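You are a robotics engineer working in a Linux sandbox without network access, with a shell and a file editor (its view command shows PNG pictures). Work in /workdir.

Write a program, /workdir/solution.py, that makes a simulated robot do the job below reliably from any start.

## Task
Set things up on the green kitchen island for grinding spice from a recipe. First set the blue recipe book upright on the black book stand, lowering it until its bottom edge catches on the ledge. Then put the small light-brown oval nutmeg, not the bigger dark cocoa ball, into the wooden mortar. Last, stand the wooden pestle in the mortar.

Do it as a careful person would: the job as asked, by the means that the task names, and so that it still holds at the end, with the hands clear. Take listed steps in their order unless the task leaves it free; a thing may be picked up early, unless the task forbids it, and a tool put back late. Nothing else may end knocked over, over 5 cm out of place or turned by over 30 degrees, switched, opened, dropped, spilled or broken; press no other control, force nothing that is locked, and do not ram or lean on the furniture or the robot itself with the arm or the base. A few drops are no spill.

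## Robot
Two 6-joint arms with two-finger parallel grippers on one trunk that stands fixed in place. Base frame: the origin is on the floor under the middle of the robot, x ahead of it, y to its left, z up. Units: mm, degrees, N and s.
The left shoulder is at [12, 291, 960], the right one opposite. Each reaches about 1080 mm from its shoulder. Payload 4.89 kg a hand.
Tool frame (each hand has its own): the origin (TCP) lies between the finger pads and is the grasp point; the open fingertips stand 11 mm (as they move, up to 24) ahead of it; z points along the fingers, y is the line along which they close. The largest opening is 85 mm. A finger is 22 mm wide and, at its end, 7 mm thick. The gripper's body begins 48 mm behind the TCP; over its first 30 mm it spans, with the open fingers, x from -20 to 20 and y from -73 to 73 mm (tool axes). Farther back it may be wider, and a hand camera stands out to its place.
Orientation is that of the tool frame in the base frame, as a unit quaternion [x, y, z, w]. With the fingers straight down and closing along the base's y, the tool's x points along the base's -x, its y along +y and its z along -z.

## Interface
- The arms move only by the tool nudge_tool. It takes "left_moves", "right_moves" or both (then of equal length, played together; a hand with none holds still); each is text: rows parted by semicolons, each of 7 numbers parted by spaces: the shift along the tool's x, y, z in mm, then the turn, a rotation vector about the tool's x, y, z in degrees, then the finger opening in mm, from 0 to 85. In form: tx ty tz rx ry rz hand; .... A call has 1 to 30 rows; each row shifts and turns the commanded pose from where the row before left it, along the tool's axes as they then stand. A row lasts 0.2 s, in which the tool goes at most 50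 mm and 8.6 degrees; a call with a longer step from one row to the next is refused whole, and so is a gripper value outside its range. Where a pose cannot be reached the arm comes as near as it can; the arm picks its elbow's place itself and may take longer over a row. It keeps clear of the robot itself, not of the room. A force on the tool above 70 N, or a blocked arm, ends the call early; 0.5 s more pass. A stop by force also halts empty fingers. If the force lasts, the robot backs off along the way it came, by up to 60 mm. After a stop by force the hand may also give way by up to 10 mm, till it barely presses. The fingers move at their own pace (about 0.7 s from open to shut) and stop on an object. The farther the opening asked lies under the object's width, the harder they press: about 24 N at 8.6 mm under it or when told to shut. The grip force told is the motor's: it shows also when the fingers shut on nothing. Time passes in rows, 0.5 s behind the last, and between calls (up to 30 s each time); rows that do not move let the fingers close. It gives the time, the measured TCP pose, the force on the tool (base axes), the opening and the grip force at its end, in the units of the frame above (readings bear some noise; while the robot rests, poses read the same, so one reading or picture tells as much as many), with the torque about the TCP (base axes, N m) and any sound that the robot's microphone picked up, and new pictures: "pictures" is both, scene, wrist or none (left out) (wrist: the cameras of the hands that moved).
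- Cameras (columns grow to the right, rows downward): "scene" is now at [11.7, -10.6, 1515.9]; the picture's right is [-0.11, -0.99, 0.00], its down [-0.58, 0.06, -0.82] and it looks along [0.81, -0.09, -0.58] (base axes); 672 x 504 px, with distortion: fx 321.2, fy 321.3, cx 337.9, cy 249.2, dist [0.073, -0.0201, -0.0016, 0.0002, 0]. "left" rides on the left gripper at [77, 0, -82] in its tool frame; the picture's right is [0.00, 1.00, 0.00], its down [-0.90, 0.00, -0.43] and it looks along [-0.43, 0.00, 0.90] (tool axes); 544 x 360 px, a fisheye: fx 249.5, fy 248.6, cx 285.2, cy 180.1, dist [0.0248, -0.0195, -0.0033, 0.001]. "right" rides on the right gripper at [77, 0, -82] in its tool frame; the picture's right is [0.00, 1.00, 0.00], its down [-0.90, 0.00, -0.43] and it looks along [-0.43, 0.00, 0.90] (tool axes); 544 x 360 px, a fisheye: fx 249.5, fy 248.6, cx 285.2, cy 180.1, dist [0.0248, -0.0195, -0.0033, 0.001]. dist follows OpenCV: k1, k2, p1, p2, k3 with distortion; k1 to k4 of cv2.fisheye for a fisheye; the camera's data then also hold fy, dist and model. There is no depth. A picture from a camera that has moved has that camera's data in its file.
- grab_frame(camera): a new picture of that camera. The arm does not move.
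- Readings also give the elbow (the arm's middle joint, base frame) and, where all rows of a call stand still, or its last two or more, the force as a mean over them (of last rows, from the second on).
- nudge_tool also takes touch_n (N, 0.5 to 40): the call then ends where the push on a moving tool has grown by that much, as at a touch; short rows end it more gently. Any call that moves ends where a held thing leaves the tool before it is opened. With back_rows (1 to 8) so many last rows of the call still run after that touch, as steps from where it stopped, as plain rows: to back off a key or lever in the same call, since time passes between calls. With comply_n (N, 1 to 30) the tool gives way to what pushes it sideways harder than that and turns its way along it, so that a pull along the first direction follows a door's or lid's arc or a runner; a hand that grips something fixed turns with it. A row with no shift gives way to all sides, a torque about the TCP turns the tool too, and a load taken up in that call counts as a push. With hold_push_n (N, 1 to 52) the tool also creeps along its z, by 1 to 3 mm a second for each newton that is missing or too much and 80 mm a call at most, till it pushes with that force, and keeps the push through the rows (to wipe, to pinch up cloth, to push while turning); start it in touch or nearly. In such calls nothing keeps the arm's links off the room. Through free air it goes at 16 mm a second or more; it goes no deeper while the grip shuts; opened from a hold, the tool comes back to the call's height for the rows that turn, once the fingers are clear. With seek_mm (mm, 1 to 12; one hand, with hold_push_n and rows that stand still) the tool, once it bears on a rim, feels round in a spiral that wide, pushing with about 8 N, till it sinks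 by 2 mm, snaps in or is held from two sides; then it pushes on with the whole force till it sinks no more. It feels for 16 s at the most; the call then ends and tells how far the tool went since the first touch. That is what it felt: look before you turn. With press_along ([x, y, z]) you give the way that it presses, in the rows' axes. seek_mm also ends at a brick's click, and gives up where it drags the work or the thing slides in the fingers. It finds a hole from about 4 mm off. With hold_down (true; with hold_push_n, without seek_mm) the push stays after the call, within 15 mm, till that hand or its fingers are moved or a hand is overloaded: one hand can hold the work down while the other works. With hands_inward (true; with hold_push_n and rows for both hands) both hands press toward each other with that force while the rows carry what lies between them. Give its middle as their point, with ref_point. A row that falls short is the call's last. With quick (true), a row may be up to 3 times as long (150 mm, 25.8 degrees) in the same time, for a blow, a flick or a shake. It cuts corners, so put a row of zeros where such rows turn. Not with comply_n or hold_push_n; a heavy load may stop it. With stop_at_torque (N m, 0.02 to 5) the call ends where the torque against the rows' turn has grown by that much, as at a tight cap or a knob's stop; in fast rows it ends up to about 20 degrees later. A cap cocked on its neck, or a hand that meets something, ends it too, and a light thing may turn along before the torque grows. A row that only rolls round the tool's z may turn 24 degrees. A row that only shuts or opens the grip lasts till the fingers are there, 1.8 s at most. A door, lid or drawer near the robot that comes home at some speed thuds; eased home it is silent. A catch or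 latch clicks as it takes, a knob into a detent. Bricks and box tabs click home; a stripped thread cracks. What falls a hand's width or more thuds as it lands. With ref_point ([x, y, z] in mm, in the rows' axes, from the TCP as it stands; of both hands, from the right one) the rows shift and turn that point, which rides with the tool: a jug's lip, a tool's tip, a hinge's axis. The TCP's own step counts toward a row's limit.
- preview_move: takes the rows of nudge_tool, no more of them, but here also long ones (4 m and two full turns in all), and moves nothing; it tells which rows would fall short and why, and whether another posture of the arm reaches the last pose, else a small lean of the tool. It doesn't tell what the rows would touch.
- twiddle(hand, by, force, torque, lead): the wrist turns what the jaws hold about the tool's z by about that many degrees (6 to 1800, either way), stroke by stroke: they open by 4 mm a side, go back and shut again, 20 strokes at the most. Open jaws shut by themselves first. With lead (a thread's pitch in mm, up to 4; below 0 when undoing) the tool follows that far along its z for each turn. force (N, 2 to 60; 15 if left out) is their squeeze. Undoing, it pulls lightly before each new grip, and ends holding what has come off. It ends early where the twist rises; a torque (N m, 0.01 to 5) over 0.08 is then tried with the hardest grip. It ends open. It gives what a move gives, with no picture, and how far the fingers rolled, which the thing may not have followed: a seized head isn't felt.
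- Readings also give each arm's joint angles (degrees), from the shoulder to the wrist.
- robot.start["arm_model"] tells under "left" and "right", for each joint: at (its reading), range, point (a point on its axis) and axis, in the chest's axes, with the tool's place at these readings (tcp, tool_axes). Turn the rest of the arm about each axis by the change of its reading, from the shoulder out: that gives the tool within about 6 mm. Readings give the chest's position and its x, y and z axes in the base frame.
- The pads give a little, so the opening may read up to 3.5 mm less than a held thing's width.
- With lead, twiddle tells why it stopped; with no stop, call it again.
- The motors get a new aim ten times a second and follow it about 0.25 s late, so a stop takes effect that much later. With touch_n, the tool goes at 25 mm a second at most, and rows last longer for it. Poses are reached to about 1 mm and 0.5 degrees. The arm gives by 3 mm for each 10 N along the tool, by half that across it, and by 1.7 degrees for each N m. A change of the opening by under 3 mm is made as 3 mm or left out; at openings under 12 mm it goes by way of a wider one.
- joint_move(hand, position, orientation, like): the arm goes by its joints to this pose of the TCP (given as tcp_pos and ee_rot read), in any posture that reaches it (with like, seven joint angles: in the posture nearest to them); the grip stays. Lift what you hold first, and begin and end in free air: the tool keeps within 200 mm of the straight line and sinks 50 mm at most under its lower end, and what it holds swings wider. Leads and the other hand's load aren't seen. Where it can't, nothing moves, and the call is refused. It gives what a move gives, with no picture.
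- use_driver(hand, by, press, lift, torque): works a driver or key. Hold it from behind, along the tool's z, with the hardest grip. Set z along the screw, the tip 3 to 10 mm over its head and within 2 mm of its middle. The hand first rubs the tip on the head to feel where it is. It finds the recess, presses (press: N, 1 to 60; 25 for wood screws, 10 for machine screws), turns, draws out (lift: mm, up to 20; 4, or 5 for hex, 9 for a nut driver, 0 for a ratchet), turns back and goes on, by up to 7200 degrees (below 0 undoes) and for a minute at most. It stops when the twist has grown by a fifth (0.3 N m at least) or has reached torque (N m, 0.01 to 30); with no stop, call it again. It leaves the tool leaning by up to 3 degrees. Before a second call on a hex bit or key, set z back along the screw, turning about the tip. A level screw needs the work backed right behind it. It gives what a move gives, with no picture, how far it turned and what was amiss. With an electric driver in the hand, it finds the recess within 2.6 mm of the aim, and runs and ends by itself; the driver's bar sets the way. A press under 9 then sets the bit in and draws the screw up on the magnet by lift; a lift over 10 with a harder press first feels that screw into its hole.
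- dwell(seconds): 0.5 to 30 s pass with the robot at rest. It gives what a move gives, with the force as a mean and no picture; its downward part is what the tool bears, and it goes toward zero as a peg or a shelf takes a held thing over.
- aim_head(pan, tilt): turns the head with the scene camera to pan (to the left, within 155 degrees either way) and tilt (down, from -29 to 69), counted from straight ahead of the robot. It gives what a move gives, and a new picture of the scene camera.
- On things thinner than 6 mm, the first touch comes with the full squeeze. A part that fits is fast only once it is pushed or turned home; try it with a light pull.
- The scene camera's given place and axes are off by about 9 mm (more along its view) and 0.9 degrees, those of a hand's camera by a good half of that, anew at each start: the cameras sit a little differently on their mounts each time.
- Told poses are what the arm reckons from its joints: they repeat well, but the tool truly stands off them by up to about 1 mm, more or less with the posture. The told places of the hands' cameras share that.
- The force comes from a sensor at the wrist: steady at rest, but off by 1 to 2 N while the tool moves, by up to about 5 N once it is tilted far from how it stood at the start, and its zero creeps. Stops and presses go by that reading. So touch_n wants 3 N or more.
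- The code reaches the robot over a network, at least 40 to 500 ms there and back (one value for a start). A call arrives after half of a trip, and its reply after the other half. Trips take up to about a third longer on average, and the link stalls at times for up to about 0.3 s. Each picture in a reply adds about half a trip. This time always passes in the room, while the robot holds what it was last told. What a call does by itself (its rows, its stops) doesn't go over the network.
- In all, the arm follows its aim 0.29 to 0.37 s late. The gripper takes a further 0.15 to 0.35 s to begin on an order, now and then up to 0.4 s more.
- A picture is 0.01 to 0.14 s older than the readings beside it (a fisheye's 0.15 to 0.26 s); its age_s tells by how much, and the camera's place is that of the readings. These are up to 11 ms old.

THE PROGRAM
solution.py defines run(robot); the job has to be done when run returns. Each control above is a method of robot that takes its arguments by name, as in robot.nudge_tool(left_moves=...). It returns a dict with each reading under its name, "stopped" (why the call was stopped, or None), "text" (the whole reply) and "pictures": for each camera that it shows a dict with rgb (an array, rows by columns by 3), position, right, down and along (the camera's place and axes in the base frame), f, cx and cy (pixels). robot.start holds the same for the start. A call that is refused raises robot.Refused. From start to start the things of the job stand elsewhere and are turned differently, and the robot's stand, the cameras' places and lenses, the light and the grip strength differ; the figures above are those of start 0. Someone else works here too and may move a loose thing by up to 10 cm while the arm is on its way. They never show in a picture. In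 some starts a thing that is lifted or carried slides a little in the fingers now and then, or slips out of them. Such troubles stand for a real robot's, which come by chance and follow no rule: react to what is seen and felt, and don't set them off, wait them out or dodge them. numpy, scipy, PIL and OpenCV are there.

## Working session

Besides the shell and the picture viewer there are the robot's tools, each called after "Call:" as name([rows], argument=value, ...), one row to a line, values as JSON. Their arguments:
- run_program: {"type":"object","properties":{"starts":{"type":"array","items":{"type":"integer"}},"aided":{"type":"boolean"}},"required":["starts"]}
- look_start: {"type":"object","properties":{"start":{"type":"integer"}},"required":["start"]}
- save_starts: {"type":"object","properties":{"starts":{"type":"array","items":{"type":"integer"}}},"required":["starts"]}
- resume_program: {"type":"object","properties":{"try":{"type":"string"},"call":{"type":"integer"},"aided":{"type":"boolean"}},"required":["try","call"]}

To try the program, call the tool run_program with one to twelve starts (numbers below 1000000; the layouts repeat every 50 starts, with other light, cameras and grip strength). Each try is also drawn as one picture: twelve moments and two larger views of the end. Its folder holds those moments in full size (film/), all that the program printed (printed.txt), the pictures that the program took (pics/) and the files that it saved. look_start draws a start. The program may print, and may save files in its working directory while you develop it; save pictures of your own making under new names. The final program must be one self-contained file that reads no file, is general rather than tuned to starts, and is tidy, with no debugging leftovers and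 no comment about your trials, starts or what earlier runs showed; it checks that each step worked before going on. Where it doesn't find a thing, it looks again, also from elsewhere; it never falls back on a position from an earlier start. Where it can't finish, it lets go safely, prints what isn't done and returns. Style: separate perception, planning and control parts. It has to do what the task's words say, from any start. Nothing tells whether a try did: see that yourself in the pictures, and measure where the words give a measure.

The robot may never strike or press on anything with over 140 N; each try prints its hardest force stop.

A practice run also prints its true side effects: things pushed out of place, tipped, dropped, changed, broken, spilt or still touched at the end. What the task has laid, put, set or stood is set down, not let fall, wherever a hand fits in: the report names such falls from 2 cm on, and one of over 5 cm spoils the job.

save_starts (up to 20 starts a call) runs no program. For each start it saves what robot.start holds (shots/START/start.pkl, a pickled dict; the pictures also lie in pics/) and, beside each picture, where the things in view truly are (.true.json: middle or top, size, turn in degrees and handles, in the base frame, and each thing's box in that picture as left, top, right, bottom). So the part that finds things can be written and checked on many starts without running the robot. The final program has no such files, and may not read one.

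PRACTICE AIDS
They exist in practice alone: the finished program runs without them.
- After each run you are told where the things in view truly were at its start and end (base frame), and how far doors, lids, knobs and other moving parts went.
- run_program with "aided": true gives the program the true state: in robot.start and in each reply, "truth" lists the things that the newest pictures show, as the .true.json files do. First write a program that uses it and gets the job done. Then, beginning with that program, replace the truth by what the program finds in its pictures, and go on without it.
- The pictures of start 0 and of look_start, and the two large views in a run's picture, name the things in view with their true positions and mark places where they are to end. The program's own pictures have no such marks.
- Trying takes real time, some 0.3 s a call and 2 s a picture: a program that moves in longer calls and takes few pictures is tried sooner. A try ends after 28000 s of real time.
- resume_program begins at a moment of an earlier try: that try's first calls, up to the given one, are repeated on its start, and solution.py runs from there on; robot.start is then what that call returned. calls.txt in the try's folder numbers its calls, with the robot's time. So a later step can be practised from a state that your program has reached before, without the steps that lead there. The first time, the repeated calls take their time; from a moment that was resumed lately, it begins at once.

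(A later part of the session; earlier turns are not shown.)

```bash
cd /workdir; cat src/60_world.py src/70_errands.py
```

```text
# =============================================================================
# Perception: the things and the room between them
# =============================================================================

CELL = 8.0
CORNER = np.array([300.0, -680.0, TABLE + CELL / 2])
CELLS = (112, 176, 20)
NEAR = 130.0
FAIR, CLEAR = 0.4, 0.62


def cell_centres(layer):
    return CORNER + CELL * lattice(range(CELLS[0]), range(CELLS[1]), [layer])[:, :, 0]


class Thing:
    """A shape, where it was last seen, and the ways in which it can lie.

    rests are its poses on the table, over the base frame's origin, and seats its poses in the frame of
    the host that it is to end on. spread and freedom tell how far a fit may leave the former and the latter.
    """

    def __init__(self, name, shape, rests, spread, host=None, seats=(), freedom=None):
        self.name, self.shape, self.rests, self.spread = name, shape, rests, spread
        self.host, self.seats, self.freedom = host, np.array(seats), freedom
        self.pivots = shape.radius > 50
        self.placed, self.sure, self.charted = None, False, False

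    def near_host(self, within):
        return self.host is not None and norm((self.centre - self.host.centre)[:2]) < within

    @property
    def centre(self):
        return apply(self.placed, self.shape.middle)

    def distance(self, points, limit):
        """The distance from each point to the thing; limit where it is surely farther."""
        result = np.full(points.shape[:-1], float(limit))
        near = norm(points - self.centre) < self.shape.radius + limit
        result[near] = self.shape.distance(apply(inverse(self.placed), points[near]))
        return result


def rough_poses(thing, views, allowed):
    """Yields poses on the table in which the pictures show the thing's colours in its shape, best first."""

    @cache
    def layer(colour, index):
        """How well a layer of cells shows a colour: in any view for the table, else in the near ones."""
        cells = cell_centres(index)
        pixels = [view.project(cells) for view in views]
        shown = np.array([pick(view.uncovered, at) for view, at in zip(views, pixels)])
        match = shown * [pick(view.colours[colour], at) for view, at in zip(views, pixels)]
        near = np.array([(450 / np.maximum(norm(cells - view.eye), 350)) ** 3 for view in views])
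        mean = np.sum(near * match, axis=0) / (np.sum(near * shown, axis=0) + 0.3)
        return np.pad(match.max(axis=0) if colour == 'table' else mean, border)

    border = math.ceil(2 * thing.shape.radius / CELL) + 4
    scores = np.zeros((len(thing.rests),) + CELLS[:2], np.float32)
    points = np.array([mark[0] for mark in thing.shape.marks])
    for score, rest in zip(scores, thing.rests):
        cells = np.round((apply(rest, points) - Z * CORNER[2]) / CELL).astype(int) + [border, border, 0]
        for (i, j, k), (_, colour, weight) in zip(cells, thing.shape.marks):
            score += weight * layer(colour, max(k, 0))[i:i + CELLS[0], j:j + CELLS[1]]
    scores[:, ~allowed] = -1
    while True:
        best, i, j = np.unravel_index(scores.argmax(), scores.shape)
        yield shift(CORNER[:2] + CELL * np.array([i, j]), 0) @ thing.rests[best]
        alike = [norm(difference(thing.rests[best], rest)[3:]) < 40 for rest in thing.rests]
        scores[alike, max(i - 4, 0):i + 5, max(j - 4, 0):j + 5] = -1


class Clutter:
    """The room over the table through which no picture has seen the bare top."""

    def __init__(self):
        self.top = np.zeros(CELLS[:2], np.uint8)
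        self.full = np.ones(CELLS, bool)
        self._field = None

    def carve(self, view):
        bare = view.colours['table'] * view.uncovered
        self.top |= pick(bare, view.project(cell_centres(0))) > 0.7
        cells = np.argwhere(self.full)
        self.full[tuple(cells[pick(bare, view.project(CORNER + CELL * cells)) > 0.7].T)] = False
        self._field = None

    def leave_out(self, thing):
        """Drops the cells of a thing that has a model of its own."""
        cells = np.argwhere(self.full)
        points = CORNER + CELL * cells
        own = np.any([thing.distance(points - Z * drop, 20) < 14 for drop in range(0, 260, 20)], axis=0)
        self.full[tuple(cells[own].T)] = False
        self._field = None

    def table(self):
        """The spots that belong to the table top."""
        seen = np.argwhere(ndimage.binary_opening(self.top, iterations=2))[:, ::-1].astype(np.int32)
        if not len(seen):
            return np.ones(CELLS[:2], bool)
        corners = cv2.boxPoints(cv2.minAreaRect(seen)).round().astype(np.int32)
        return cv2.fillConvexPoly(np.zeros_like(self.top), corners, 1) > 0

    def bare(self, points):
        """Whether the bare top has been seen under each point."""
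        index = np.moveaxis((points - CORNER)[..., :2] / CELL, -1, 0)
        return ndimage.map_coordinates(self.top, index, order=0) > 0

    def heights(self):
        """How many cells high the clutter stands on each spot of the table."""
        full = self.full & ndimage.binary_erosion(self.table(), iterations=2, border_value=1)[..., None]
        standing = ndimage.binary_opening(full[..., :5].any(axis=-1), np.ones((2, 2)))
        full &= ndimage.binary_dilation(standing, iterations=3)[..., None]
        labels, _ = ndimage.label(full)
        full &= np.isin(labels, labels[..., :5][standing])
        return np.max(full * np.arange(1, CELLS[2] + 1), axis=-1)

    def distance(self, points):
        if self._field is None:
            empty = np.arange(CELLS[2] + 14) >= self.heights()[..., None]
            self._field = CELL * (ndimage.distance_transform_edt(empty) - ndimage.distance_transform_edt(~empty)
                                  + np.where(empty, -0.5, 0.5))
        index = np.moveaxis((points - CORNER) / CELL, -1, 0)
        return ndimage.map_coordinates(self._field, index, order=1, cval=200)


class World:
    """All that is known of the things and of the clutter round them."""

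    def __init__(self):
        yaws, bearings = range(0, 360, 15), range(0, 360, 30)
        on_table = shift(0, 0, TABLE)
        self.stand = Thing('book stand', STAND, [turn(Z, yaw) @ on_table for yaw in yaws], (40, 40, 0.3, 0, 0, 20))
        self.mortar = Thing('mortar', MORTAR, [on_table], (40, 40, 0.3, 0, 0, 0))
        self.pot = Thing('pot', POT, [on_table], (40, 40, 0.3, 0, 0, 0))
        self.book = Thing(
            'recipe book', BOOK,
            [turn(Z, yaw) @ shift(0, 0, TABLE + 4) @ turn(X, -lean) @ shift(0, -8, 115)
             for yaw in yaws for lean in (15, 30, 45, 65, 90)], (30, 30, 30, 20, 10, 20),
            self.stand, [on_ledge(24.5, 0, aside) for aside in (0, -25, 25)] + [on_ledge(18, inset=26)],
            (20, 20, 10, 10, 10, 10))
        self.pestle = Thing(
            'pestle', PESTLE, [frame(heading(yaw), Z, Z * (TABLE + 20.5)) for yaw in yaws], (0.5, 40, 40, 20, 0.5, 0),
            self.mortar, [on_foot(bearing, *way) for bearing in bearings for way in ((21, 0), (15, 22), (-38, 52))],
            (20, 20, 6, 20, 20, 0))
        self.nutmeg = Thing(
            'nutmeg', NUTMEG, [frame(heading(yaw), Z, Z * (TABLE + 10.3)) for yaw in range(0, 180, 45)],
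            (0.2, 40, 40, 90, 0, 0),
            self.mortar, [on_floor(bearing, 22) for bearing in bearings] + [on_floor(0, 0)], (2, 20, 20, 60, 0, 0))
        self.things = (self.mortar, self.stand, self.pot, self.book, self.pestle, self.nutmeg)
        self.clutter = Clutter()
        self.peppercorns = np.zeros(3)

    def known(self, *but):
        return [thing for thing in self.things if thing.placed is not None and thing not in but]

    def fit(self, thing, guesses, views, spread, axes=None):
        """The best sighting that one of the guessed poses leads to."""

        def refine(guess, reaches):
            nearest = sorted(views, key=lambda view: norm(view.eye - apply(guess, thing.shape.middle)))[:6]
            return align(thing.shape, guess, spread, nearest, self.known(thing, self.nutmeg), reaches,
                         guess if axes is None else axes)

        if len(guesses) > 2:
            rough = sorted((refine(guess, REACHES[:4]) for guess in guesses), key=lambda sighting: -sighting.rating)
            guesses = [sighting.placed for sighting in rough[:2]]
        return max((refine(guess, REACHES) for guess in guesses), key=lambda sighting: sighting.rating)

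    def search(self, thing, views, within=np.inf):
        """The best sighting of the thing on the table, anywhere or near where it was."""
        spots = cell_centres(1)
        allowed = self.clutter.table()
        if np.isfinite(within):
            allowed &= norm((spots - thing.centre)[..., :2]) < within
        if thing.charted:
            allowed &= self.clutter.distance(spots) > 0
        if thing is not self.book:
            for other in self.known(thing, self.nutmeg):
                allowed &= other.distance(spots, 10) > 5
        guesses, sightings = rough_poses(thing, views, allowed), []
        while len(sightings) < 4 and not any(sighting.rating > CLEAR for sighting in sightings):
            sightings.append(self.fit(thing, list(itertools.islice(guesses, 8)), views, thing.spread))
        return max(sightings, key=lambda sighting: sighting.rating)

    def _settle(self, thing, sighting, views, least=FAIR):
        """Takes a sighting as true if the pictures bear it out; what sits on the thing has moved with it."""
        thing.sure = sighting.rating > least
        if not thing.sure:
            return False
        if thing.charted and norm((sighting.placed - thing.placed)[:3, 3]) > 8:
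            for guest in self.known():
                if guest.host is thing and guest.sure and guest.near_host(60):
                    guest.placed = sighting.placed @ inverse(thing.placed) @ guest.placed
        thing.placed = sighting.placed
        if not thing.charted:
            self.clutter.leave_out(thing)
            thing.charted = True
        if self.mortar in (thing, thing.host):
            self.peppercorns = 0.8 * self.peppercorns + sum(speckled_side(self.mortar, view, [self.pestle]) for view in views)
        return True

    def chart(self, views):
        """Finds all things, and the clutter, in the pictures of a survey."""
        for view in views:
            self.clutter.carve(view)
        for thing in self.things:
            thing.placed = self.search(thing, views).placed
        for thing in self.things:
            self._settle(thing, self.fit(thing, [thing.placed], views, thing.spread), views)

    def locate(self, thing, views, within=NEAR, least=FAIR):
        """Looks for the thing where it was, on its host and on the table near by; tells whether it is found.

        It takes better evidence to believe that the thing has moved than that it has not.
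        """
        stayed = self.fit(thing, [thing.placed], views, thing.freedom if thing.near_host(70) else thing.spread)
        rivals = [(stayed, 0)]
        if stayed.rating < CLEAR:
            rivals.append((self.search(thing, views, within), 0.16))
            if thing.near_host(within + 50):
                rivals.append((self.fit(thing, thing.host.placed @ thing.seats, views, thing.freedom), 0.05))
        best, doubt = max(rivals, key=lambda rival: rival[0].rating - rival[1])
        return self._settle(thing, best, views, least + doubt)

    def follow(self, hand, views):
        """Finds how the held thing has slid and turned between the finger pads, if it has."""
        thing, tool = hand.load, hand.tool
        firm, loose = (1.5, 0.7, 1.5, 0.7, 0.7, 0.7), (12, 0.7, 12, 0.7, 12, 0.7)
        sightings = [self.fit(thing, [tool @ hand.hold], views, spread, tool) for spread in (firm, loose)]
        if max(sighting.rating for sighting in sightings) < CLEAR:
            guesses = [shift(-drop * Z) @ tool @ turn(Y, swing) @ hand.hold
                       for drop in (0, 20, 40) for swing in range(-56, 57, 8)]
            sightings.append(self.fit(thing, guesses, views, loose, tool))
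        best = sightings[np.argmax([sighting.rating - 0.04 * i for i, sighting in enumerate(sightings)])]
        if best.rating > FAIR / 2:
            thing.placed, hand.hold = best.placed, inverse(tool) @ best.placed
# =============================================================================
# Planning: the three errands
# =============================================================================

@dataclass
class Options:
    """Poses to choose from, cheapest first."""
    poses: np.ndarray
    costs: np.ndarray

    @classmethod
    def of(cls, pairs):
        return cls(*map(np.array, zip(*sorted(pairs, key=lambda pair: pair[1]))))


class Errand:
    """Bringing one thing to its host.

    grasps are tool poses in the thing's frame and goals() are poses of the thing. The thing comes to a
    goal in a straight line from hover, an offset in its own frame, and may touch down so many mm early or
    late; with no late, it is let go at the goal without touching. The fingers come in opened to one of wide,
    are told the squeezes until they press, read between narrow and broad while they hold, and open to release.
    Goals that cost more than bearable call for another grasp. snags are where the thing touched too early.
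    """
    can_pass = False
    swing, bearable = np.inf, 1000

    def __init__(self, world, thing):
        self.world, self.thing, self.target = world, thing, thing.host
        self.grasps = Options.of(self._grasps())
        self.origin, self.snags, self.releases = None, [], 0

    def relative(self, thing):
        return inverse(self.target.placed) @ thing.placed

    def goals(self):
        return Options.of((self.target.placed @ seat, cost) for seat, cost in self._seats())

    def may_release(self, goal):
        """Whether the held thing, where it has come down, may be let go."""
        return dot(apply(inverse(goal), self.thing.placed[:3, 3]), unit(self.hover)) < self.early


class BookErrand(Errand):
    words = 'the recipe book on the stand'
    wide, squeezes, narrow, broad, release = (40, 26), (0,), 10, 21, 25
    hover, lift, early, late = 32 * Z, 170, 8, 14
    can_pass = True
    swing, bearable = 70, 80

    def __init__(self, world):
        super().__init__(world, world.book)

    def _grasps(self):
        spots = [(across, depth) for across in (-62, -46, -24, 0, 24, 46, 62) for depth in (13, 21, 31, 42)]
        spots += [(across, depth) for across in (-44, 44) for depth in (65, 110)]
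        for (across, depth), slant, side in itertools.product(spots, range(-90, 91, 15), (1, -1)):
            z = turn(Y, -slant)[:3, :3] @ -Z
            tool = frame(z, side * np.cross(Y, z), (across, 0, BOOK_HALF[2] - depth))
            if np.min(BOOK.distance(apply(tool, PALM[:, :3])) - PALM[:, 3]) > 5:
                shallow = np.interp(depth, (13, 21, 31, 42), (36, 18, 7, 0))
                yield tool, shallow + 0.04 * abs(across) + 0.2 * max(abs(across) - 46, 0)

    def _seats(self):
        ways = [(lean, 0, 0) for lean in (21, 18, 15, 12)]
        ways += [(lean, skew, aside) for lean, skew in ((21, 0), (18, 4), (18, -4), (14, 8), (14, -8)) for aside in (-12, 12)]
        for lean, skew, aside in ways:
            yield on_ledge(lean, skew, aside, 1.5), 0.8 * (21 - lean) + 4 * abs(skew) + abs(aside)

    def done(self):
        book = self.relative(self.thing)
        corners = apply(book, BOOK_HALF * [(-1, 1, -1), (1, 1, -1)])
        seated = np.all((corners[:, 1] > LIP_FACE + 5) & (corners[:, 1] < 0) & (abs(corners[:, 2] - LEDGE_TOP) < 9))
        return seated and abs(book[0, 3]) < 35 and angle(book[:3, 2], turn(X, -22)[:3, 2]) < 9 and book[1, 1] > 0


class NutmegErrand(Errand):
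    words = 'the nutmeg in the mortar'
    wide, squeezes, narrow, broad, release = (46, 34), (24, 20.5, 17.5), 18, 26, 33
    hover, lift, early, late = 100 * X, 120, 12, None

    def __init__(self, world):
        super().__init__(world, world.nutmeg)

    def _grasps(self):
        for spin, skew, pitch, roll, back in itertools.product((0, 180), (0, -15, 15, -30, 30), (0, -15, 15, -30, 30),
                                                               (0, -12, 12), (16, 18, 20)):
            tool = turn(X, spin + skew) @ turn(Y, pitch) @ turn(Z, roll) @ frame(-X, Z, back * X)
            yield tool, 0.5 * abs(skew) + 0.3 * abs(pitch) + 0.8 * abs(roll) + 3 * (back - 16)

    def _seats(self):
        """Near the wall and among the peppercorns, which leaves the bare floor to the pestle."""
        for bearing, radius, tilt, spin in itertools.product(range(0, 360, 30), (21, 17, 12), (0, 6, 12, 19), (0, 180)):
            astray = angle(heading(bearing), self.world.peppercorns)
            yield on_floor(bearing, radius, tilt, spin), 2 * (21 - radius) + 0.2 * abs(tilt - 12) + 0.2 * astray

    def done(self):
        at = self.relative(self.thing)[:3, 3]
        return norm(at[:2]) < 45 and at[2] > MORTAR_FLOOR


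class PestleErrand(Errand):
    words = 'the pestle in the mortar'
    wide, squeezes, narrow, broad, release = (50, 38), (0,), 22, 32, 62
    hover, lift, early, late = 92 * Z, 120, 9, 14

    def __init__(self, world):
        super().__init__(world, world.pestle)

    def _grasps(self):
        rolls = sorted({*range(-180, 180, 30), -20, -10, 10, 20})
        for along, pitch, roll, back, side in itertools.product((3, 18, 35, 55), (0, 15, 30, 45), rolls, (7, 11), (1, -1)):
            tool = shift(0, 0, along) @ turn(Z, roll) @ turn(Y, -pitch) @ frame(-X, side * Z, back * X)
            yield tool, 0.3 * abs(along - 15) + 0.1 * abs(pitch - 30) + 0.2 * min(abs(roll), 30) + back - 7

    def _seats(self):
        """Upright on the bare part of the floor, clear of the nutmeg."""
        taken = np.array([self.relative(self.world.nutmeg)[:3, 3], *self.snags]) * [1, 1, 0]
        bearing = max(range(0, 360, 10), key=lambda bearing: angle(heading(bearing), self.world.peppercorns)
                      - np.sum(6 * np.maximum(33 - norm(22 * heading(bearing) - taken), 0)))
        for spin in range(0, 360, 15):
            yield on_foot(bearing, 22) @ turn(Z, spin), 0

    def may_release(self, goal):
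        return super().may_release(goal) and angle(self.thing.placed[:3, 2], Z) < 3.5

    def done(self):
        """It is to stand on its foot; if it has tipped over several times, leaning on the rim will do."""
        pestle = self.relative(self.thing)
        foot, lean = apply(pestle, -100 * Z), angle(pestle[:3, 2], Z)
        return norm(foot[:2]) < 50 and foot[2] < MORTAR_FLOOR + 30 and lean < (12, 12, 12, 40, 40, 60)[min(self.releases, 5)]
```

```bash
cd /workdir; cat src/80_planner.py
```

```text
# =============================================================================
# Planning: grasps, placements, viewpoints and routes
# =============================================================================

STANDOFF = 90.0
SAFE = 18.0
PASS_COST = 50.0
OFFERS = np.array([shift(x, y, z) @ turn(Z, yaw) @ turn(X, -lean) for x in (420, 520) for y in (-130, 0, 130)
                   for z in (1130, 1260) for yaw in range(0, 360, 30) for lean in (-20, 0, 20)])


@dataclass
class Grasp:
    hand: object
    grasp: np.ndarray
    gap: float
    cost: float


def separation(spheres, others):
    """The least gap between each set of spheres and one other set."""
    points = spheres[..., :3]
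    near = np.all((points > others[:, :3].min(axis=0) - 180) & (points < others[:, :3].max(axis=0) + 180), axis=-1)
    gaps = np.full(near.shape, 120.0)
    parts = np.array_split(points[near], near.sum() // 20000 + 1)
    gaps[near] = np.concatenate([(cdist(part, others[:, :3]) - others[:, 3]).min(axis=1) for part in parts])
    return np.min(gaps - spheres[..., 3], axis=-1)


def homeward(arm, points):
    return unit((arm.base - points) * [1, 1, 0])


def effort(arm, starts, ends):
    """The cost of going from posture to posture, high where the tool would have to turn the long way round."""
    first, middle, last = (arm.tool(postures)[..., :3, :3] for postures in (starts, (starts + ends) / 2, ends))
    one, two, direct = (np.degrees(np.arccos(np.clip((np.sum(a * b, axis=(-2, -1)) - 1) / 2, -1, 1)))
                        for a, b in ((first, middle), (middle, last), (first, last)))
    return np.nan_to_num(arm.travel(starts, ends) / 200 + 0.5 * np.maximum(one + two - direct - 30, 0))


class Planner:
    """leeway is how much of the safety margins a grasp or a placement may use up."""

    def __init__(self, world):
        self.world, self.leeway = world, 0
        self.random = np.random.default_rng(0)

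    def slack(self, arm, postures, riding, without=(), rival=None):
        """How much room each posture leaves, over a margin that grows with the size of the part.

        riding are the balls on the tool, without the things to ignore, rival the other arm's balls.
        """
        result = np.full(postures.shape[:-1], -np.inf)
        reached = ~np.isnan(postures[..., 0])
        if not reached.any():
            return result
        spheres = arm.balls(postures[reached], riding)
        points, radii = spheres[..., :3], spheres[0, :, 3]
        low = (points[..., 2] < TABLE + 380) & (points[..., 0] > 280)
        gaps = np.full(low.shape, 130.0)
        gaps[low] = np.min([self.world.clutter.distance(points[low])]
                           + [thing.distance(points[low], 130) for thing in self.world.known(*without)], axis=0)
        above = np.where(low, points[..., 2] - TABLE, 130) + np.where(radii < 4, 7, 0)
        room = np.min(np.minimum(gaps, above) - 1.15 * radii, axis=-1)
        room[np.any(low & (points[..., 2] - radii < TABLE + 1), axis=-1)] = -20
        riders = spheres[:, arm.OWN:][:, riding[:, 3] >= 8]
        own = norm(riders[:, :, None, :3] - spheres[:, None, :arm.UPPER, :3]) - riders[..., 3:] - radii[:arm.UPPER]
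        others = MAST if rival is None else np.vstack([MAST, rival])
        result[reached] = np.min([room, own.min(axis=(1, 2)) + 5, separation(spheres, others) - 10], axis=0)
        return result

    def tightness(self, slack):
        """The cost of having so little room to spare."""
        return np.where(slack > -self.leeway, 2 * np.maximum(8 - slack, 0), np.inf)

    def grasp_costs(self, hand, errand, placed, grasps, rival=None):
        """The cost of taking the thing, at this pose, by each grasp, and the opening to come with."""
        tools = placed @ grasps
        postures = hand.arm.solve(np.stack([tools @ shift(0, 0, -back) for back in (0, 25, 50, STANDOFF)]))
        postures[:, np.isnan(postures).any(axis=(0, 2)) | (np.ptp(postures, axis=0).max(axis=-1) > 40)] = np.nan
        costs = []
        for extra, gap in enumerate(errand.wide):
            slack = np.min(self.slack(hand.arm, postures, gripper_balls(gap), [errand.thing], rival), axis=0)
            slack = np.minimum(slack, self.slack(hand.arm, np.where(slack[:, None] > -20, postures[0], np.nan),
                                                 gripper_balls(errand.narrow), [errand.thing], rival))
            costs.append(self.tightness(slack) + 6 * extra)
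        cost = np.min(costs, axis=0) + np.nan_to_num(hand.arm.travel(postures[-1], hand.posture)) / 250
        return cost, np.array(errand.wide)[np.argmin(costs, axis=0)]

    def goal_costs(self, hand, errand, grasps, goals):
        """The cost of setting the thing down, for pairs of grasps and goals, and the postures to hover in."""
        tools = goals @ grasps
        stages = [goals @ shift(errand.hover * part) @ grasps for part in (0.1, 0.5, 1)]
        postures = hand.arm.solve(np.stack([tools, *stages, tools @ shift(0, 0, -STANDOFF)]))
        postures[:, np.isnan(postures).any(axis=(0, 2)) | (np.ptp(postures, axis=0).max(axis=-1) > 50)] = np.nan
        slack = np.full(len(tools), np.inf)
        for posture, gap in zip(postures, [errand.release] + [errand.narrow + 5] * 3 + [errand.release]):
            posture[slack <= -self.leeway] = np.nan
            slack = np.minimum(slack, self.slack(hand.arm, posture, gripper_balls(gap), [errand.thing]) + 2)
        strain = np.maximum(20 - postures[:4, :, 2].min(axis=0), 0)
        return self.tightness(slack) + np.nan_to_num(strain), postures[3]

    def placing_costs(self, hand, errand, grasps, starts=None):
        """The least cost of setting the thing down from each grasp."""
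        goals = errand.goals()
        best = np.full(len(grasps), np.inf)
        for goal, cost in zip(goals.poses, goals.costs):
            left = best > cost + 15
            if left.any():
                costs, hovers = self.goal_costs(hand, errand, grasps[left], goal)
                if starts is not None:
                    costs += effort(hand.arm, starts[left], hovers)
                best[left] = np.minimum(best[left], cost + costs)
        return best

    def choose_grasp(self, hands, errand):
        """The best way to pick the thing up, with a view to setting it down."""
        grasps, best = errand.grasps, None
        for hand in hands:
            costs, gaps = self.grasp_costs(hand, errand, errand.thing.placed, grasps.poses)
            tools = errand.thing.placed @ grasps.poses
            lifted = hand.arm.solve(shift(errand.lift * Z + 60 * homeward(hand.arm, errand.thing.centre)) @ tools)
            costs += grasps.costs + 40 * np.isnan(lifted[:, 0])
            order = [i for i in np.argsort(costs)[:150 if errand.can_pass else 25] if np.isfinite(costs[i])]
            if order:
                placing = self.placing_costs(hand, errand, grasps.poses[order], hand.arm.solve(tools[order]))
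                totals = costs[order] + (np.minimum(placing, PASS_COST) if errand.can_pass else placing)
                if totals.min() < (best.cost if best else np.inf):
                    i = order[totals.argmin()]
                    best = Grasp(hand, grasps.poses[i], gaps[i], totals.min())
        if best is None:
            raise NoWay(f'no hand can take the {errand.thing.name} where it lies')
        return best

    def still_fits(self, errand, plan):
        return np.isfinite(self.grasp_costs(plan.hand, errand, errand.thing.placed, plan.grasp[None])[0][0])

    def choose_goal(self, hand, errand):
        """The best pose to set the held thing down in."""
        goals = errand.goals()
        costs, hovers = self.goal_costs(hand, errand, inverse(hand.hold), goals.poses)
        costs += goals.costs
        if costs.min() > errand.bearable:
            raise NoWay(f'the {errand.target.name} is out of reach with this grasp')
        costs[costs > errand.bearable] = np.inf
        return goals.poses[np.argmin(costs + effort(hand.arm, hand.posture, hovers))]

    def choose_pass(self, giver, taker, errand, offers=OFFERS):
        """Where the giver should hold the thing out, and how the taker should take it."""
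        grasps, held = errand.grasps, inverse(giver.hold)
        apart = separation(carried(grasps.poses, gripper_balls(errand.wide[0])), carried(held, gripper_balls(errand.wide[0])))
        placing = self.placing_costs(taker, errand, grasps.poses)
        costs = grasps.costs + np.where(np.isfinite(placing), placing, 200 - np.minimum(apart, 60))
        order = np.argsort(np.where(apart > 14, costs, np.inf))[:min(50, np.sum(apart > 14))]
        postures = giver.arm.solve(offers @ held)
        reaching = effort(giver.arm, giver.posture, postures)
        reaching[np.isnan(giver.arm.solve(offers @ held @ shift(0, 0, -STANDOFF))[:, 0])] += 40
        reaching[self.slack(giver.arm, postures, giver.riding(), [errand.thing]) < 5 + SAFE * (len(offers) > 1)] = np.inf
        best = None
        for i in np.argsort(reaching)[:60]:
            if not len(order) or not np.isfinite(reaching[i]):
                break
            rival = giver.arm.balls(postures[i], gripper_balls(errand.wide[0]))
            taking, gaps = self.grasp_costs(taker, errand, offers[i], grasps.poses[order], rival)
            totals = reaching[i] + taking + costs[order]
            if totals.min() < (best[1].cost if best else np.inf):
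                best = postures[i], Grasp(taker, grasps.poses[order[totals.argmin()]], gaps[totals.argmin()], totals.min())
        if best is None:
            raise NoWay(f'the hands cannot pass the {errand.thing.name}')
        return best

    def viewpoints(self, hand, thing, placed, rival, taken, along=None):
        """Postures from which the hand's camera sees the thing, so placed, well, best first.

        The camera is to look from elsewhere than the eyes already taken and, if one is given, along a line.
        """
        centre = apply(placed, thing.shape.middle)
        ways = np.array([turn(Z, bearing)[:3, :3] @ turn(Y, -height)[:3, 0]
                         for bearing in range(0, 360, 20) for height in (30, 45, 60, 80)])
        eyes = centre + np.vstack([ways * distance for distance in (280, 370, 480)])
        cameras = frame(centre - eyes, X + 0.01 * Z, eyes)
        points = apply(placed, [point for point, _, weight in thing.shape.marks[:40:2] if weight > 0])
        rays = points - eyes[:, None]
        sight = points[:, None] - rays[:, :, None] * np.linspace(0.08, 1, 30)[:, None]
        covered = separation(np.concatenate([sight, np.zeros_like(sight[..., :1])], -1), rival) < 0
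        covered |= hidden(points, eyes, self.world.known(thing))
        behind = points - rays * ((points[:, 2] - TABLE) / np.minimum(rays[..., 2], -1))[..., None]
        area = np.sqrt([np.linalg.det(np.cov(flat.T)) for flat in apply(inverse(cameras), points)[..., :2]])
        costs = (40 * covered.mean(axis=1) + 12 * (1 - self.world.clutter.bare(behind).mean(axis=1))
                 + 20 * (1 - area / area.max()) + norm(eyes - centre) / 50)
        for eye in taken:
            costs += 0.6 * np.maximum(55 - angle(eyes - centre, eye - centre), 0)
        if along is not None:
            costs += 60 * (1 - abs(dot(unit(eyes - centre), along)))
        tools = np.stack([cameras @ turn(Z, roll) @ turn(X, -12) @ inverse(CAMERA) for roll in range(0, 360, 45)])
        postures = hand.arm.solve(tools)
        costs = (costs + hand.arm.travel(postures, hand.posture) / 120).ravel()
        postures = postures.reshape(-1, 6)[np.argsort(costs)[:600]]
        return postures[self.slack(hand.arm, postures, hand.riding(), rival=rival) > 2 * SAFE]

    def route(self, hand, goal, rival, swing=np.inf, short=0):
        """Legs of closely spaced postures that lead to the goal posture, or so far short of it, and the room at each.

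        swing limits the lever by which the load's weight turns it in the fingers.
        """
        if np.isnan(goal[0]):
            raise NoWay('the arm does not reach so far')
        arm, riding, without = hand.arm, hand.riding(), [hand.load]
        ends = np.array([hand.posture, goal])
        end_tools = arm.tool(ends)
        end_slack = self.slack(arm, ends, riding, without, rival)

        def lever(tools):
            arms = tools[..., :3, :3] @ apply(hand.hold, hand.load.shape.middle) if hand.load else 0 * Z
            return abs(dot(np.cross(arms, Z), tools[..., :3, 1]))

        def allowed(postures):
            tools = arm.tool(postures)
            away = norm(tools[:, None, :3, 3] - end_tools[:, :3, 3])
            needed = np.minimum(SAFE, np.min(end_slack - 2 + 0.1 * away, axis=1))
            return ((self.slack(arm, postures, riding, without, rival) >= needed)
                    & (lever(tools) <= max(swing, *(lever(end_tools) + 8))))

        def stretch(a, b, step):
            return np.linspace(a, b, math.ceil(arm.travel(a, b) / step) + 1)[1:]

        def free(a, b):
            return all(allowed(stretch(a, b, step)).all() for step in (90, 14) if arm.travel(a, b) > 0)

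        stops = list(ends) if free(*ends) else self._detour(arm, ends, allowed, free)
        legs = []
        for leg in (stretch(a, b, 4) for a, b in zip(stops, stops[1:])):
            close = np.cumsum(norm(arm.tool(leg)[:, :3, 3] - end_tools[1, :3, 3]) < short) > 0
            if not close.all():
                legs.append((leg[~close], self.slack(arm, leg[~close], riding, without, rival)))
            if close.any():
                break
        return legs

    def _scatter(self, arm, ends, count, boldness):
        """Random postures over and between the two ends."""
        first, last = arm.tool(ends)
        share = np.clip(self.random.uniform(-0.4, 1.4, (count, 1)), 0, 1)
        tools = arm.tool(ends[0] + share * (ends[1] - ends[0]))
        tools[::2, :3, :3] = first[:3, :3] @ Rotation.from_rotvec(share[::2] * difference(first, last)[3:], True).as_matrix()
        size = boldness * self.random.uniform(0.1, 1.2, (count, 1))
        tools[:, :3, 3] += size * self.random.normal(150 * Z + 130 * homeward(arm, tools[:, :3, 3]), 70)
        tools[:, :3, :3] @= Rotation.from_rotvec(size ** 2 * self.random.normal(0, 8, (count, 3)), True).as_matrix()
        postures = arm.solve(tools)
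        return postures[~np.isnan(postures[:, 0])]

    def _detour(self, arm, ends, allowed, free):
        """The corners of a free way between the ends, found by growing a tree of postures from each."""
        trees = [[ends[:1]], [ends[1:]]]
        for boldness in (1, 1, 1.5, 2):
            nodes = self._scatter(arm, ends, 500, boldness)
            nodes = nodes[allowed(nodes)][:120]
            for node in sorted(nodes, key=lambda node: arm.travel(ends, node).sum() + self.random.uniform(0, 400)):
                ways = []
                for tree in trees:
                    nearest = sorted(tree, key=lambda way: arm.travel(way[-1], node))[:2]
                    way = next((np.vstack([way, node]) for way in nearest if free(way[-1], node)), None)
                    if way is not None:
                        tree.append(way)
                        ways.append(way)
                if len(ways) == 2:
                    corners, rest = [ends[0]], np.vstack([ways[0][1:], ways[1][-2::-1]])
                    while len(rest):
                        farthest = next((i for i in range(len(rest) - 1, 0, -1) if free(corners[-1], rest[i])), 0)
                        corners, rest = corners + [rest[farthest]], rest[farthest + 1:]
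                    return corners
        raise NoWay('there is no free way for the arm')
```

```bash
cd /workdir; cat src/90_control.py; cat dev/tail.py
```

```text
# =============================================================================
# Control: the hands
# =============================================================================

MAX_ROWS = 30
TOUCH = 4.0


class Link:
    """The robot, with its latest readings."""

    def __init__(self, robot):
        self.robot, self.readings = robot, dict(robot.start)

    def call(self, control, **arguments):
        try:
            reply = getattr(self.robot, control)(**arguments)
        except self.robot.Refused as refusal:
            raise Trouble(f'{control} was refused: {refusal}') from refusal
        self.readings.update(reply)
        return reply


class Hand:
    """One arm with its gripper and camera; load is the thing it holds, and hold that thing's pose in the tool."""

    def __init__(self, link, name, side):
        self.link, self.name, self.arm = link, name, Arm(side)
        self.camera = Camera(link.robot.start['pictures'][name])
        self.home = self.arm.solve(frame(-Z, -X, (400, 450 * side, 1350)))
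        self.opening = OPEN
        self.load = self.hold = self.least_gap = None

    def read(self, name):
        return self.link.readings[f'{self.name}_{name}']

    @property
    def tool(self):
        return pose(Rotation.from_quat(self.read('ee_rot')).as_matrix(), self.read('tcp_pos'))

    @property
    def posture(self):
        return np.delete(self.read('joint angles'), 2)

    @property
    def gap(self):
        return self.read('finger_gap')

    def riding(self):
        own = gripper_balls(self.gap)
        return np.vstack([own, carried(self.hold, self.load.shape.cover)]) if self.load else own

    def balls(self, *postures):
        """The arm with its load, as it stands and in the given postures."""
        return self.arm.balls(np.array([self.posture, *postures]), self.riding()).reshape(-1, 4)

    def _nudge(self, steps, **options):
        rows = ';'.join(' '.join(f'{value:.3f}' for value in (*step, self.opening)) for step in steps)
        stopped = self.link.call('nudge_tool', **{f'{self.name}_moves': rows}, **options)['stopped']
        if self.load:
            thing = self.load
            thing.placed = self.tool @ self.hold
            if self.gap < self.least_gap or 'left the tool' in str(stopped):
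                self.load = None
                raise Trouble(f'the {thing.name} slipped out of the fingers')
        return stopped

    def _play(self, tools, **options):
        """Goes through the poses, one to a row; tells why it stopped early, if it did."""
        tools = list(tools)
        while tools:
            way = [self.tool, *line(self.tool, tools[0], 48), *tools[1:]]
            way, tools = way[:MAX_ROWS + 1], way[MAX_ROWS + 1:]
            stopped = self._nudge([difference(a, b) for a, b in zip(way, way[1:])], **options)
            if stopped:
                return stopped
            if norm(self.tool[:3, 3] - way[-1][:3, 3]) > 10:
                return 'it fell short'
        return None

    def move(self, tools):
        """Goes through the poses and comes to rest."""
        stopped = self._play([*tools, tools[-1], tools[-1]])
        if stopped:
            raise Trouble(f'the {self.name} arm did not get there: {stopped}')

    def follow(self, legs):
        """Follows a route, slowly where it leaves little room, with a pause at each corner."""
        tools = [self.tool]
        for postures, slack in legs:
            way = self.arm.tool(postures)
            paces = np.clip(1.2 * slack, 10, 30 if self.load else 42)
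            for tool, following, pace in zip(way, way[1:], paces):
                step = difference(tools[-1], following)
                if max(norm(step[:3]), 6 * norm(step[3:])) > pace:
                    tools.append(tool)
            tools += [way[-1], way[-1]]
        self.move(tools)

    def creep(self, *targets, step=4.0):
        """Feels its way through the target poses; tells whether it touched something."""
        corners = [self.tool, *targets]
        tools = np.concatenate([line(a, b, step) for a, b in zip(corners, corners[1:])])
        return bool(self._play(tools, touch_n=TOUCH))

    def withdraw(self, distance):
        """Draws the fingers straight back, as far as the arm can."""
        way = line(self.tool, self.tool @ shift(0, 0, -distance), 8)
        self._play([*way, way[-1], way[-1]])

    def open_to(self, opening):
        """Opens or shuts the fingers; they then count as empty."""
        self.load, before, self.opening = None, self.opening, opening
        if opening != before:
            self._nudge([np.zeros(6)])

    def grip(self, errand, grasp):
        """Shuts the fingers on the errand's thing, no harder than the errand allows."""
        for opening in errand.squeezes:
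            self.open_to(opening)
            if self.read('grip_force') > 3:
                break
        self.least_gap = max(errand.narrow, self.opening + 0.7)
        if not self.least_gap < self.gap < errand.broad:
            raise Trouble(f'the fingers did not get hold of the {errand.thing.name}')
        self.load, self.hold = errand.thing, inverse(grasp)


# =============================================================================
# Control: the job
# =============================================================================

# Each stop of a survey: the camera's place, the spot it looks at and the side that is up (left hand).
SURVEY = (((430, 400, 1420), (850, 250), (-1, 0.3, 0)), ((560, 300, 1380), (640, 300), (-0.7, -1, 0)),
          ((520, 620, 1370), (640, 440), (-0.7, -1, 0)), ((730, 470, 1400), (740, 430), (0.2, -1, 0)),
          ((800, 170, 1400), (790, 170), (0.6, -1, 0)), ((470, 110, 1380), (600, 110), (0.1, -1, 0)))
TURNS = 30
LEEWAY = 3.0


class Job:
    def __init__(self, robot):
        self.link = Link(robot)
        self.hands = (Hand(self.link, 'right', -1), Hand(self.link, 'left', 1))
        self.world = World()
        self.planner = Planner(self.world)

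    def other(self, hand):
        return self.hands[hand is self.hands[0]]

    def holder(self, thing):
        return next((hand for hand in self.hands if hand.load is thing), None)

    def travel(self, hand, posture, **limits):
        hand.follow(self.planner.route(hand, posture, self.other(hand).balls(), **limits))

    def go(self, hand, posture, **limits):
        """Travels, after sending the other hand home if it is in the way."""
        other = self.other(hand)
        sweep = hand.arm.balls(np.linspace(hand.posture, posture, 12), hand.riding())
        if not other.load and separation(sweep, other.balls()).min() < 30:
            self.travel(other, other.home)
        self.travel(hand, posture, **limits)

    def view(self, hand):
        picture = self.link.call('grab_frame', camera=hand.name)['pictures'][hand.name]
        body = np.vstack([each.arm.balls(each.posture, gripper_balls(each.gap)) for each in self.hands])
        return View(picture, hand.camera, body)

    def look(self):
        return [self.view(hand) for hand in self.hands]

    def watch(self, hand, thing, placed, plans=(), views=()):
        """Turns a free hand's camera on a pose of the thing, clear of the postures planned for the other arm."""
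        other = self.other(hand)
        eyes = [view.eye for view in views] + [apply(other.tool, CAMERA[:3, 3])]
        pivot = (placed @ inverse(other.hold))[:3, 1] if other.load is thing and thing.pivots else None
        for posture in self.planner.viewpoints(hand, thing, placed, other.balls(*plans), eyes, pivot)[:40:10]:
            with contextlib.suppress(NoWay):
                return self.travel(hand, posture)

    def survey(self):
        """Looks over the whole table with both hands' cameras."""
        views = []
        for hand in self.hands:
            mirror, own = np.array([1, hand.arm.side, 1]), []
            hand.open_to(OPEN)
            for eye, spot, up in SURVEY:
                self.go(hand, hand.arm.solve(looking(eye * mirror, (*spot, TABLE) * mirror, up * mirror)))
                own.append(self.view(hand))
            if hand.camera.table_colour is None:
                learn_table_colour(own)
                calibrate(own, hand.tool)
            views += own
            self.travel(hand, hand.home)
        return views

    def find(self, thing, within=NEAR):
        """Finds a thing again, from where the cameras are or else from elsewhere; tells how far it has moved."""
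        before, views = thing.centre, self.look()
        free = itertools.cycle(sorted((hand for hand in self.hands if not hand.load),
                                      key=lambda hand: norm(hand.arm.base - before)))
        for least in (FAIR, FAIR, 0.36, 0.33):
            if self.world.locate(thing, views, within, least):
                return views, norm(thing.centre - before)
            hand = next(free)
            self.watch(hand, thing, thing.placed, views=views)
            views = views[-4:] + [self.view(hand)]
        if not any(hand.load for hand in self.hands):
            views = views[-2:] + self.survey()
        if not self.world.locate(thing, views, np.inf, 0.3):
            raise Trouble(f'the {thing.name} is not to be seen')
        return views, np.inf

    def inspect(self, thing):
        """Looks at a thing from new sides, to learn how much room there is round it."""
        views = []
        for hand in 2 * [hand for hand in self.hands if not hand.load]:
            self.watch(hand, thing, thing.placed, views=views)
            views.append(self.view(hand))
            self.world.clutter.carve(views[-1])
        self.world.locate(thing, views)

    def take(self, errand, plan):
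        """Comes in along the fingers and shuts them on the thing."""
        hand, tool = plan.hand, errand.thing.placed @ plan.grasp
        try:
            touched = hand.creep(tool @ shift(0, 0, 20 - STANDOFF), tool)
            if touched and norm(hand.tool[:3, 3] - tool[:3, 3]) > 7:
                raise Trouble(f'the fingers met something on their way to the {errand.thing.name}')
            hand.grip(errand, inverse(errand.thing.placed) @ hand.tool if touched else plan.grasp)
        except Trouble:
            hand.open_to(plan.gap)
            hand.move(line(hand.tool, tool @ shift(0, 0, -STANDOFF), 8))
            raise

    def pick_up(self, errand):
        thing = errand.thing
        plan = self.planner.choose_grasp(self.hands, errand)
        hand, tool = plan.hand, thing.placed @ plan.grasp
        hand.open_to(plan.gap)
        self.go(hand, hand.arm.solve(tool @ shift(0, 0, -STANDOFF)))
        self.watch(self.other(hand), thing, thing.placed, [hand.arm.solve(tool)])
        views, moved = self.find(thing)
        if moved > 8 and self.world.pot.distance(thing.centre, 150) < 150:
            self.world.locate(self.world.pot, views)
        if moved > 8 or errand.done() or not self.planner.still_fits(errand, plan):
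            return
        errand.origin, thing.sure = thing.placed, False
        self.take(errand, plan)
        lift = 25 * Z + (0 if thing.near_host(70) else 6) * homeward(hand.arm, thing.centre)
        hand.move(line(hand.tool, shift(lift) @ hand.tool, 6))

    def put_back(self, hand, errand):
        """Sets the held thing down where it was taken from, or else straight below."""
        tool = shift(0, 0, -300) @ hand.tool
        with contextlib.suppress(NoWay):
            back = errand.origin @ inverse(hand.hold)
            self.go(hand, hand.arm.solve(shift(0, 0, 25) @ back), swing=errand.swing)
            tool = shift(0, 0, -6) @ back
        hand.creep(tool, step=3)
        hand.open_to(errand.wide[-1])
        hand.withdraw(STANDOFF)

    def pass_over(self, giver, errand):
        """Passes the thing to the other hand, which can take it another way."""
        thing, taker = errand.thing, self.other(giver)
        posture, plan = self.planner.choose_pass(giver, taker, errand)
        self.go(giver, posture, swing=errand.swing)
        taker.open_to(plan.gap)
        self.watch(taker, thing, thing.placed)
        views = self.look()
        self.world.follow(giver, views)
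        _, plan = self.planner.choose_pass(giver, taker, errand, thing.placed[None])
        taker.open_to(plan.gap)
        self.travel(taker, taker.arm.solve(thing.placed @ plan.grasp @ shift(0, 0, -STANDOFF)))
        self.world.follow(giver, views + [self.view(taker)])
        self.take(errand, plan)
        giver.open_to(errand.wide[0])
        giver.withdraw(STANDOFF)
        self.travel(giver, giver.home)

    def line_up(self, hand, errand):
        """Brings the held thing over its goal, looking on the way, and gives that goal."""
        thing = errand.thing
        for attempt in range(6):
            goal = self.planner.choose_goal(hand, errand)
            hover, tool = (goal @ shift(offset) @ inverse(hand.hold) for offset in (errand.hover, 0 * Z))
            step = difference(hand.tool, hover)
            if attempt and norm(step[:3]) < 8 and norm(step[3:]) < 4:
                return goal
            plans = hand.arm.solve(np.array([hover, tool, tool @ shift(0, 0, -STANDOFF)]))
            self.go(hand, plans[0], swing=errand.swing, short=0 if attempt else 120)
            if not attempt:
                self.watch(self.other(hand), thing, goal @ shift(errand.hover) if thing.pivots else goal, plans)
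            views, _ = self.find(errand.target)
            if thing.pivots:
                self.world.follow(hand, views)
        raise Trouble(f'the {thing.name} does not come to rest over the {errand.target.name}')

    def set_down(self, hand, errand):
        """Lowers the held thing onto its target, and lets go once touch and pictures agree."""
        thing, target, goal = errand.thing, errand.target, self.line_up(hand, errand)

        def tool(height):
            return goal @ shift(height * unit(errand.hover)) @ inverse(hand.hold)

        touched = (hand.creep(tool(norm(errand.hover)), tool(errand.early + 4))
                   or hand.creep(tool(-(errand.late or 0)), step=2))
        before, views = target.centre, self.look()
        self.world.locate(target, views)
        if thing.pivots:
            self.world.follow(hand, views)
        if (errand.late and not touched) or not errand.may_release(goal) or norm(target.centre - before) > 12:
            if touched and not errand.may_release(goal):
                errand.snags.append(apply(inverse(target.placed), goal[:3, 3]))
            hand.move(line(hand.tool, tool(norm(errand.hover)), 8))
            raise Trouble(f'the {thing.name} did not come down on the {target.name} as it should')
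        errand.releases += 1
        hand.open_to(errand.release)
        hand.withdraw(STANDOFF)

    def deliver(self, hand, errand):
        """Sets the held thing down on its target or, where this grasp will not do, changes the grasp."""
        try:
            self.set_down(hand, errand)
        except NoWay:
            if errand.can_pass:
                self.pass_over(hand, errand)
            elif self.planner.leeway > 2 * LEEWAY:
                self.put_back(hand, errand)
            else:
                raise

    def carry_out(self, errand):
        """Works at an errand, a step at a time, until its thing is seen to rest at the target."""
        thing, stuck = errand.thing, False
        self.planner.leeway = 0
        for _ in range(TURNS):
            hand = self.holder(thing)
            try:
                if stuck:
                    stuck, self.planner.leeway = False, min(self.planner.leeway + LEEWAY, 4 * LEEWAY)
                    self.inspect(errand.target if hand else thing)
                elif hand:
                    self.deliver(hand, errand)
                elif not thing.sure:
                    self.find(thing, 2 * NEAR)
                elif not errand.done():
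                    self.pick_up(errand)
                if thing.sure and not self.holder(thing) and errand.done():
                    return
            except Trouble as trouble:
                print(f'Trying again: {trouble}.')
                stuck = isinstance(trouble, NoWay)
        raise Trouble('too many attempts failed')

    def run(self):
        errands = [kind(self.world) for kind in (BookErrand, NutmegErrand, PestleErrand)]
        try:
            self.world.chart(self.survey())
            while errands:
                self.carry_out(errands[0])
                errands.pop(0)
        except Trouble as trouble:
            print(f'Giving up: {trouble}. Not done: {", ".join(errand.words for errand in errands)}.')
        for hand in sorted(self.hands, key=lambda hand: hand.load is None):
            with contextlib.suppress(Trouble):
                if hand.load:
                    self.put_back(hand, errands[0])
                self.go(hand, hand.home)


def run(robot):
    Job(robot).run()


# ---- development tail: records every reply and logs against the truth ----
import pickle, time, traceback, os
NAMES = {'mortar': 'wooden mortar'}
class Rec:
    def __init__(s, robot, log):
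        s.robot, s.Refused, s.start, s.log = robot, robot.Refused, robot.start, log
        s.calls = [('start', {}, s.pack(robot.start))]; s.truth = {}; s.first = {}; s.t = 0; s.r = dict(robot.start); s.note(robot.start)
    def pack(s, r):
        r = dict(r); r.pop('text', None)
        r['pictures'] = {k: dict(p, rgb=cv2.imencode('.png', p['rgb'])[1]) for k, p in (r.get('pictures') or {}).items()}
        return r
    def note(s, r):
        s.r.update(r); s.t = r.get('t', s.t)
        for t in r.get('truth') or []:
            old = s.truth.get(t['name']); s.truth[t['name']] = t
            if old and t['name'] in ('book stand', 'wooden mortar') and norm(np.subtract(old['centre'], t['centre'])) > 3:
                s.log(f"!! {t['name']} moved {old['centre']} {old['yaw']} -> {t['centre']} {t['yaw']}")
    def __getattr__(s, name):
        def call(**kw):
            r = getattr(s.robot, name)(**kw); s.calls.append((name, kw, s.pack(r))); s.note(r)
            if name == 'nudge_tool':
                h = 'left' if 'left_moves' in kw else 'right'; rows = kw[h + '_moves'].split(';')
                s.log(f"    {h[0]} {len(rows)}{'T' if 'touch_n' in kw else ''} {np.round(r[h + '_tcp_pos']).astype(int)} g{rows[-1].split()[-1][:4]}/{r[h + '_finger_gap']} {r[h + '_grip_force']}N F{r[h + '_wrist_force']} {r['stopped'] or ''}")
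            return r
        return call
def instrument(rec, log):
    def rel(thing):
        t = rec.truth.get(NAMES.get(thing.name, thing.name))
        if t is None or thing.placed is None: return ''
        c = thing.placed[:3, 3].copy()
        if thing.name in ('mortar', 'book stand'): c[2] = t['centre'][2]
        return f"err{np.round(c - t['centre']).astype(int)} true{np.round(t['centre']).astype(int)} yaw{t['yaw']} tilt{t['tilt']}"
    def wrap(cls, name, before=None, after=None):
        f = getattr(cls, name)
        def g(self, *a, **k):
            if before: log(before(self, *a, **k))
            r = f(self, *a, **k)
            if after: log(after(r, self, *a, **k))
            return r
        setattr(cls, name, g)
    rat = []
    f0 = World.fit
    f1 = World.search
    def fit(self, thing, *a, **k):
        r = f0(self, thing, *a, **k); rat.append(f'{r.rating:.2f}/{r.seen}'); return r
    def search(self, *a, **k):
        n = len(rat); r = f1(self, *a, **k); rat[n:] = [f's{r.rating:.2f}/{r.seen}']; return r
    World.fit, World.search = fit, search
    def flush():
        out = ' '.join(rat); rat.clear(); return out
    wrap(World, 'chart', after=lambda r, w, v: 'chart ' + ' '.join(flush().split()[6:]) + '\n' + '\n'.join(f'      {t.name} {rel(t)}' for t in w.things))
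    wrap(World, 'locate', after=lambda r, w, t, v, *a, **k: f'  locate {t.name} v{len(v)} {r} [{flush()}] {rel(t)} up{angle(t.placed[:3, 2], Z):.0f}' + (f" pep{(math.degrees(math.atan2(w.peppercorns[1], w.peppercorns[0])) - rec.truth.get('wooden mortar', {}).get('yaw', 0)) % 360 - 180:.0f}/{norm(w.peppercorns):.1f}" if w.mortar in (t, t.host) else ''))
    holds = []
    wrap(World, 'follow', before=lambda w, h, v: holds.append(h.hold), after=lambda r, w, h, v: f'  follow [{flush()}] {(lambda d: np.round(d, 1))(difference(pose(), h.hold @ inverse(holds[-1])))} {rel(h.load)}')
    def gd(p, e):
        z = p.grasp[:3, 2]
        return f'{p.hand.name} cost{p.cost:.0f} gap{p.gap} at{np.round(p.grasp[:3, 3]).astype(int)} z{np.round(z, 2)} phi{math.degrees(math.atan2(z[0], -z[2])):.0f} s{p.grasp[1, 1]:.0f}'
    wrap(Planner, 'choose_grasp', after=lambda r, p, hs, e: '  grasp ' + gd(r, e))
    wrap(Planner, 'choose_pass', after=lambda r, p, g, t, e, *a: '  pass ' + gd(r[1], e))
    wrap(Planner, 'choose_goal', after=lambda r, p, h, e: f'  goal at{np.round((inverse(e.target.placed) @ r)[:3, 3]).astype(int)} up{angle(r[:3, 2], Z):.0f}')
    for n in ('pick_up', 'set_down', 'pass_over', 'survey', 'put_back'):
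        wrap(Job, n, before=lambda j, *a, n=n: n.upper() + ' ' + (a[-1].thing.name if a else ''))
def dev_run(robot, out='log.txt', save=True):
    lines = []; t0 = time.time(); box = []
    def log(text):
        if text: lines.append(f'{len(box[0].calls) - 1 if box else 0:3d} {box[0].t if box else 0:5.0f} {text}')
    rec = Rec(robot, log); box.append(rec); instrument(rec, log)
    import builtins
    globals()['print'] = lambda *a: (builtins.print(len(rec.calls) - 1, *a), log('PRINT ' + ' '.join(map(str, a))))
    try:
        job = Job(rec); job.run()
    except Exception:
        log(traceback.format_exc()); builtins.print(traceback.format_exc()[-600:])
    finally:
        open(out, 'w').write('\n'.join(lines) + '\n')
        if save: pickle.dump(rec.calls, open('rec.pkl', 'wb'))
    builtins.print(f't{rec.t:.0f} calls{len(rec.calls)} real{time.time() - t0:.0f} cpu{time.process_time():.0f}')
    return job
def run(robot):
    dev_run(robot)
```

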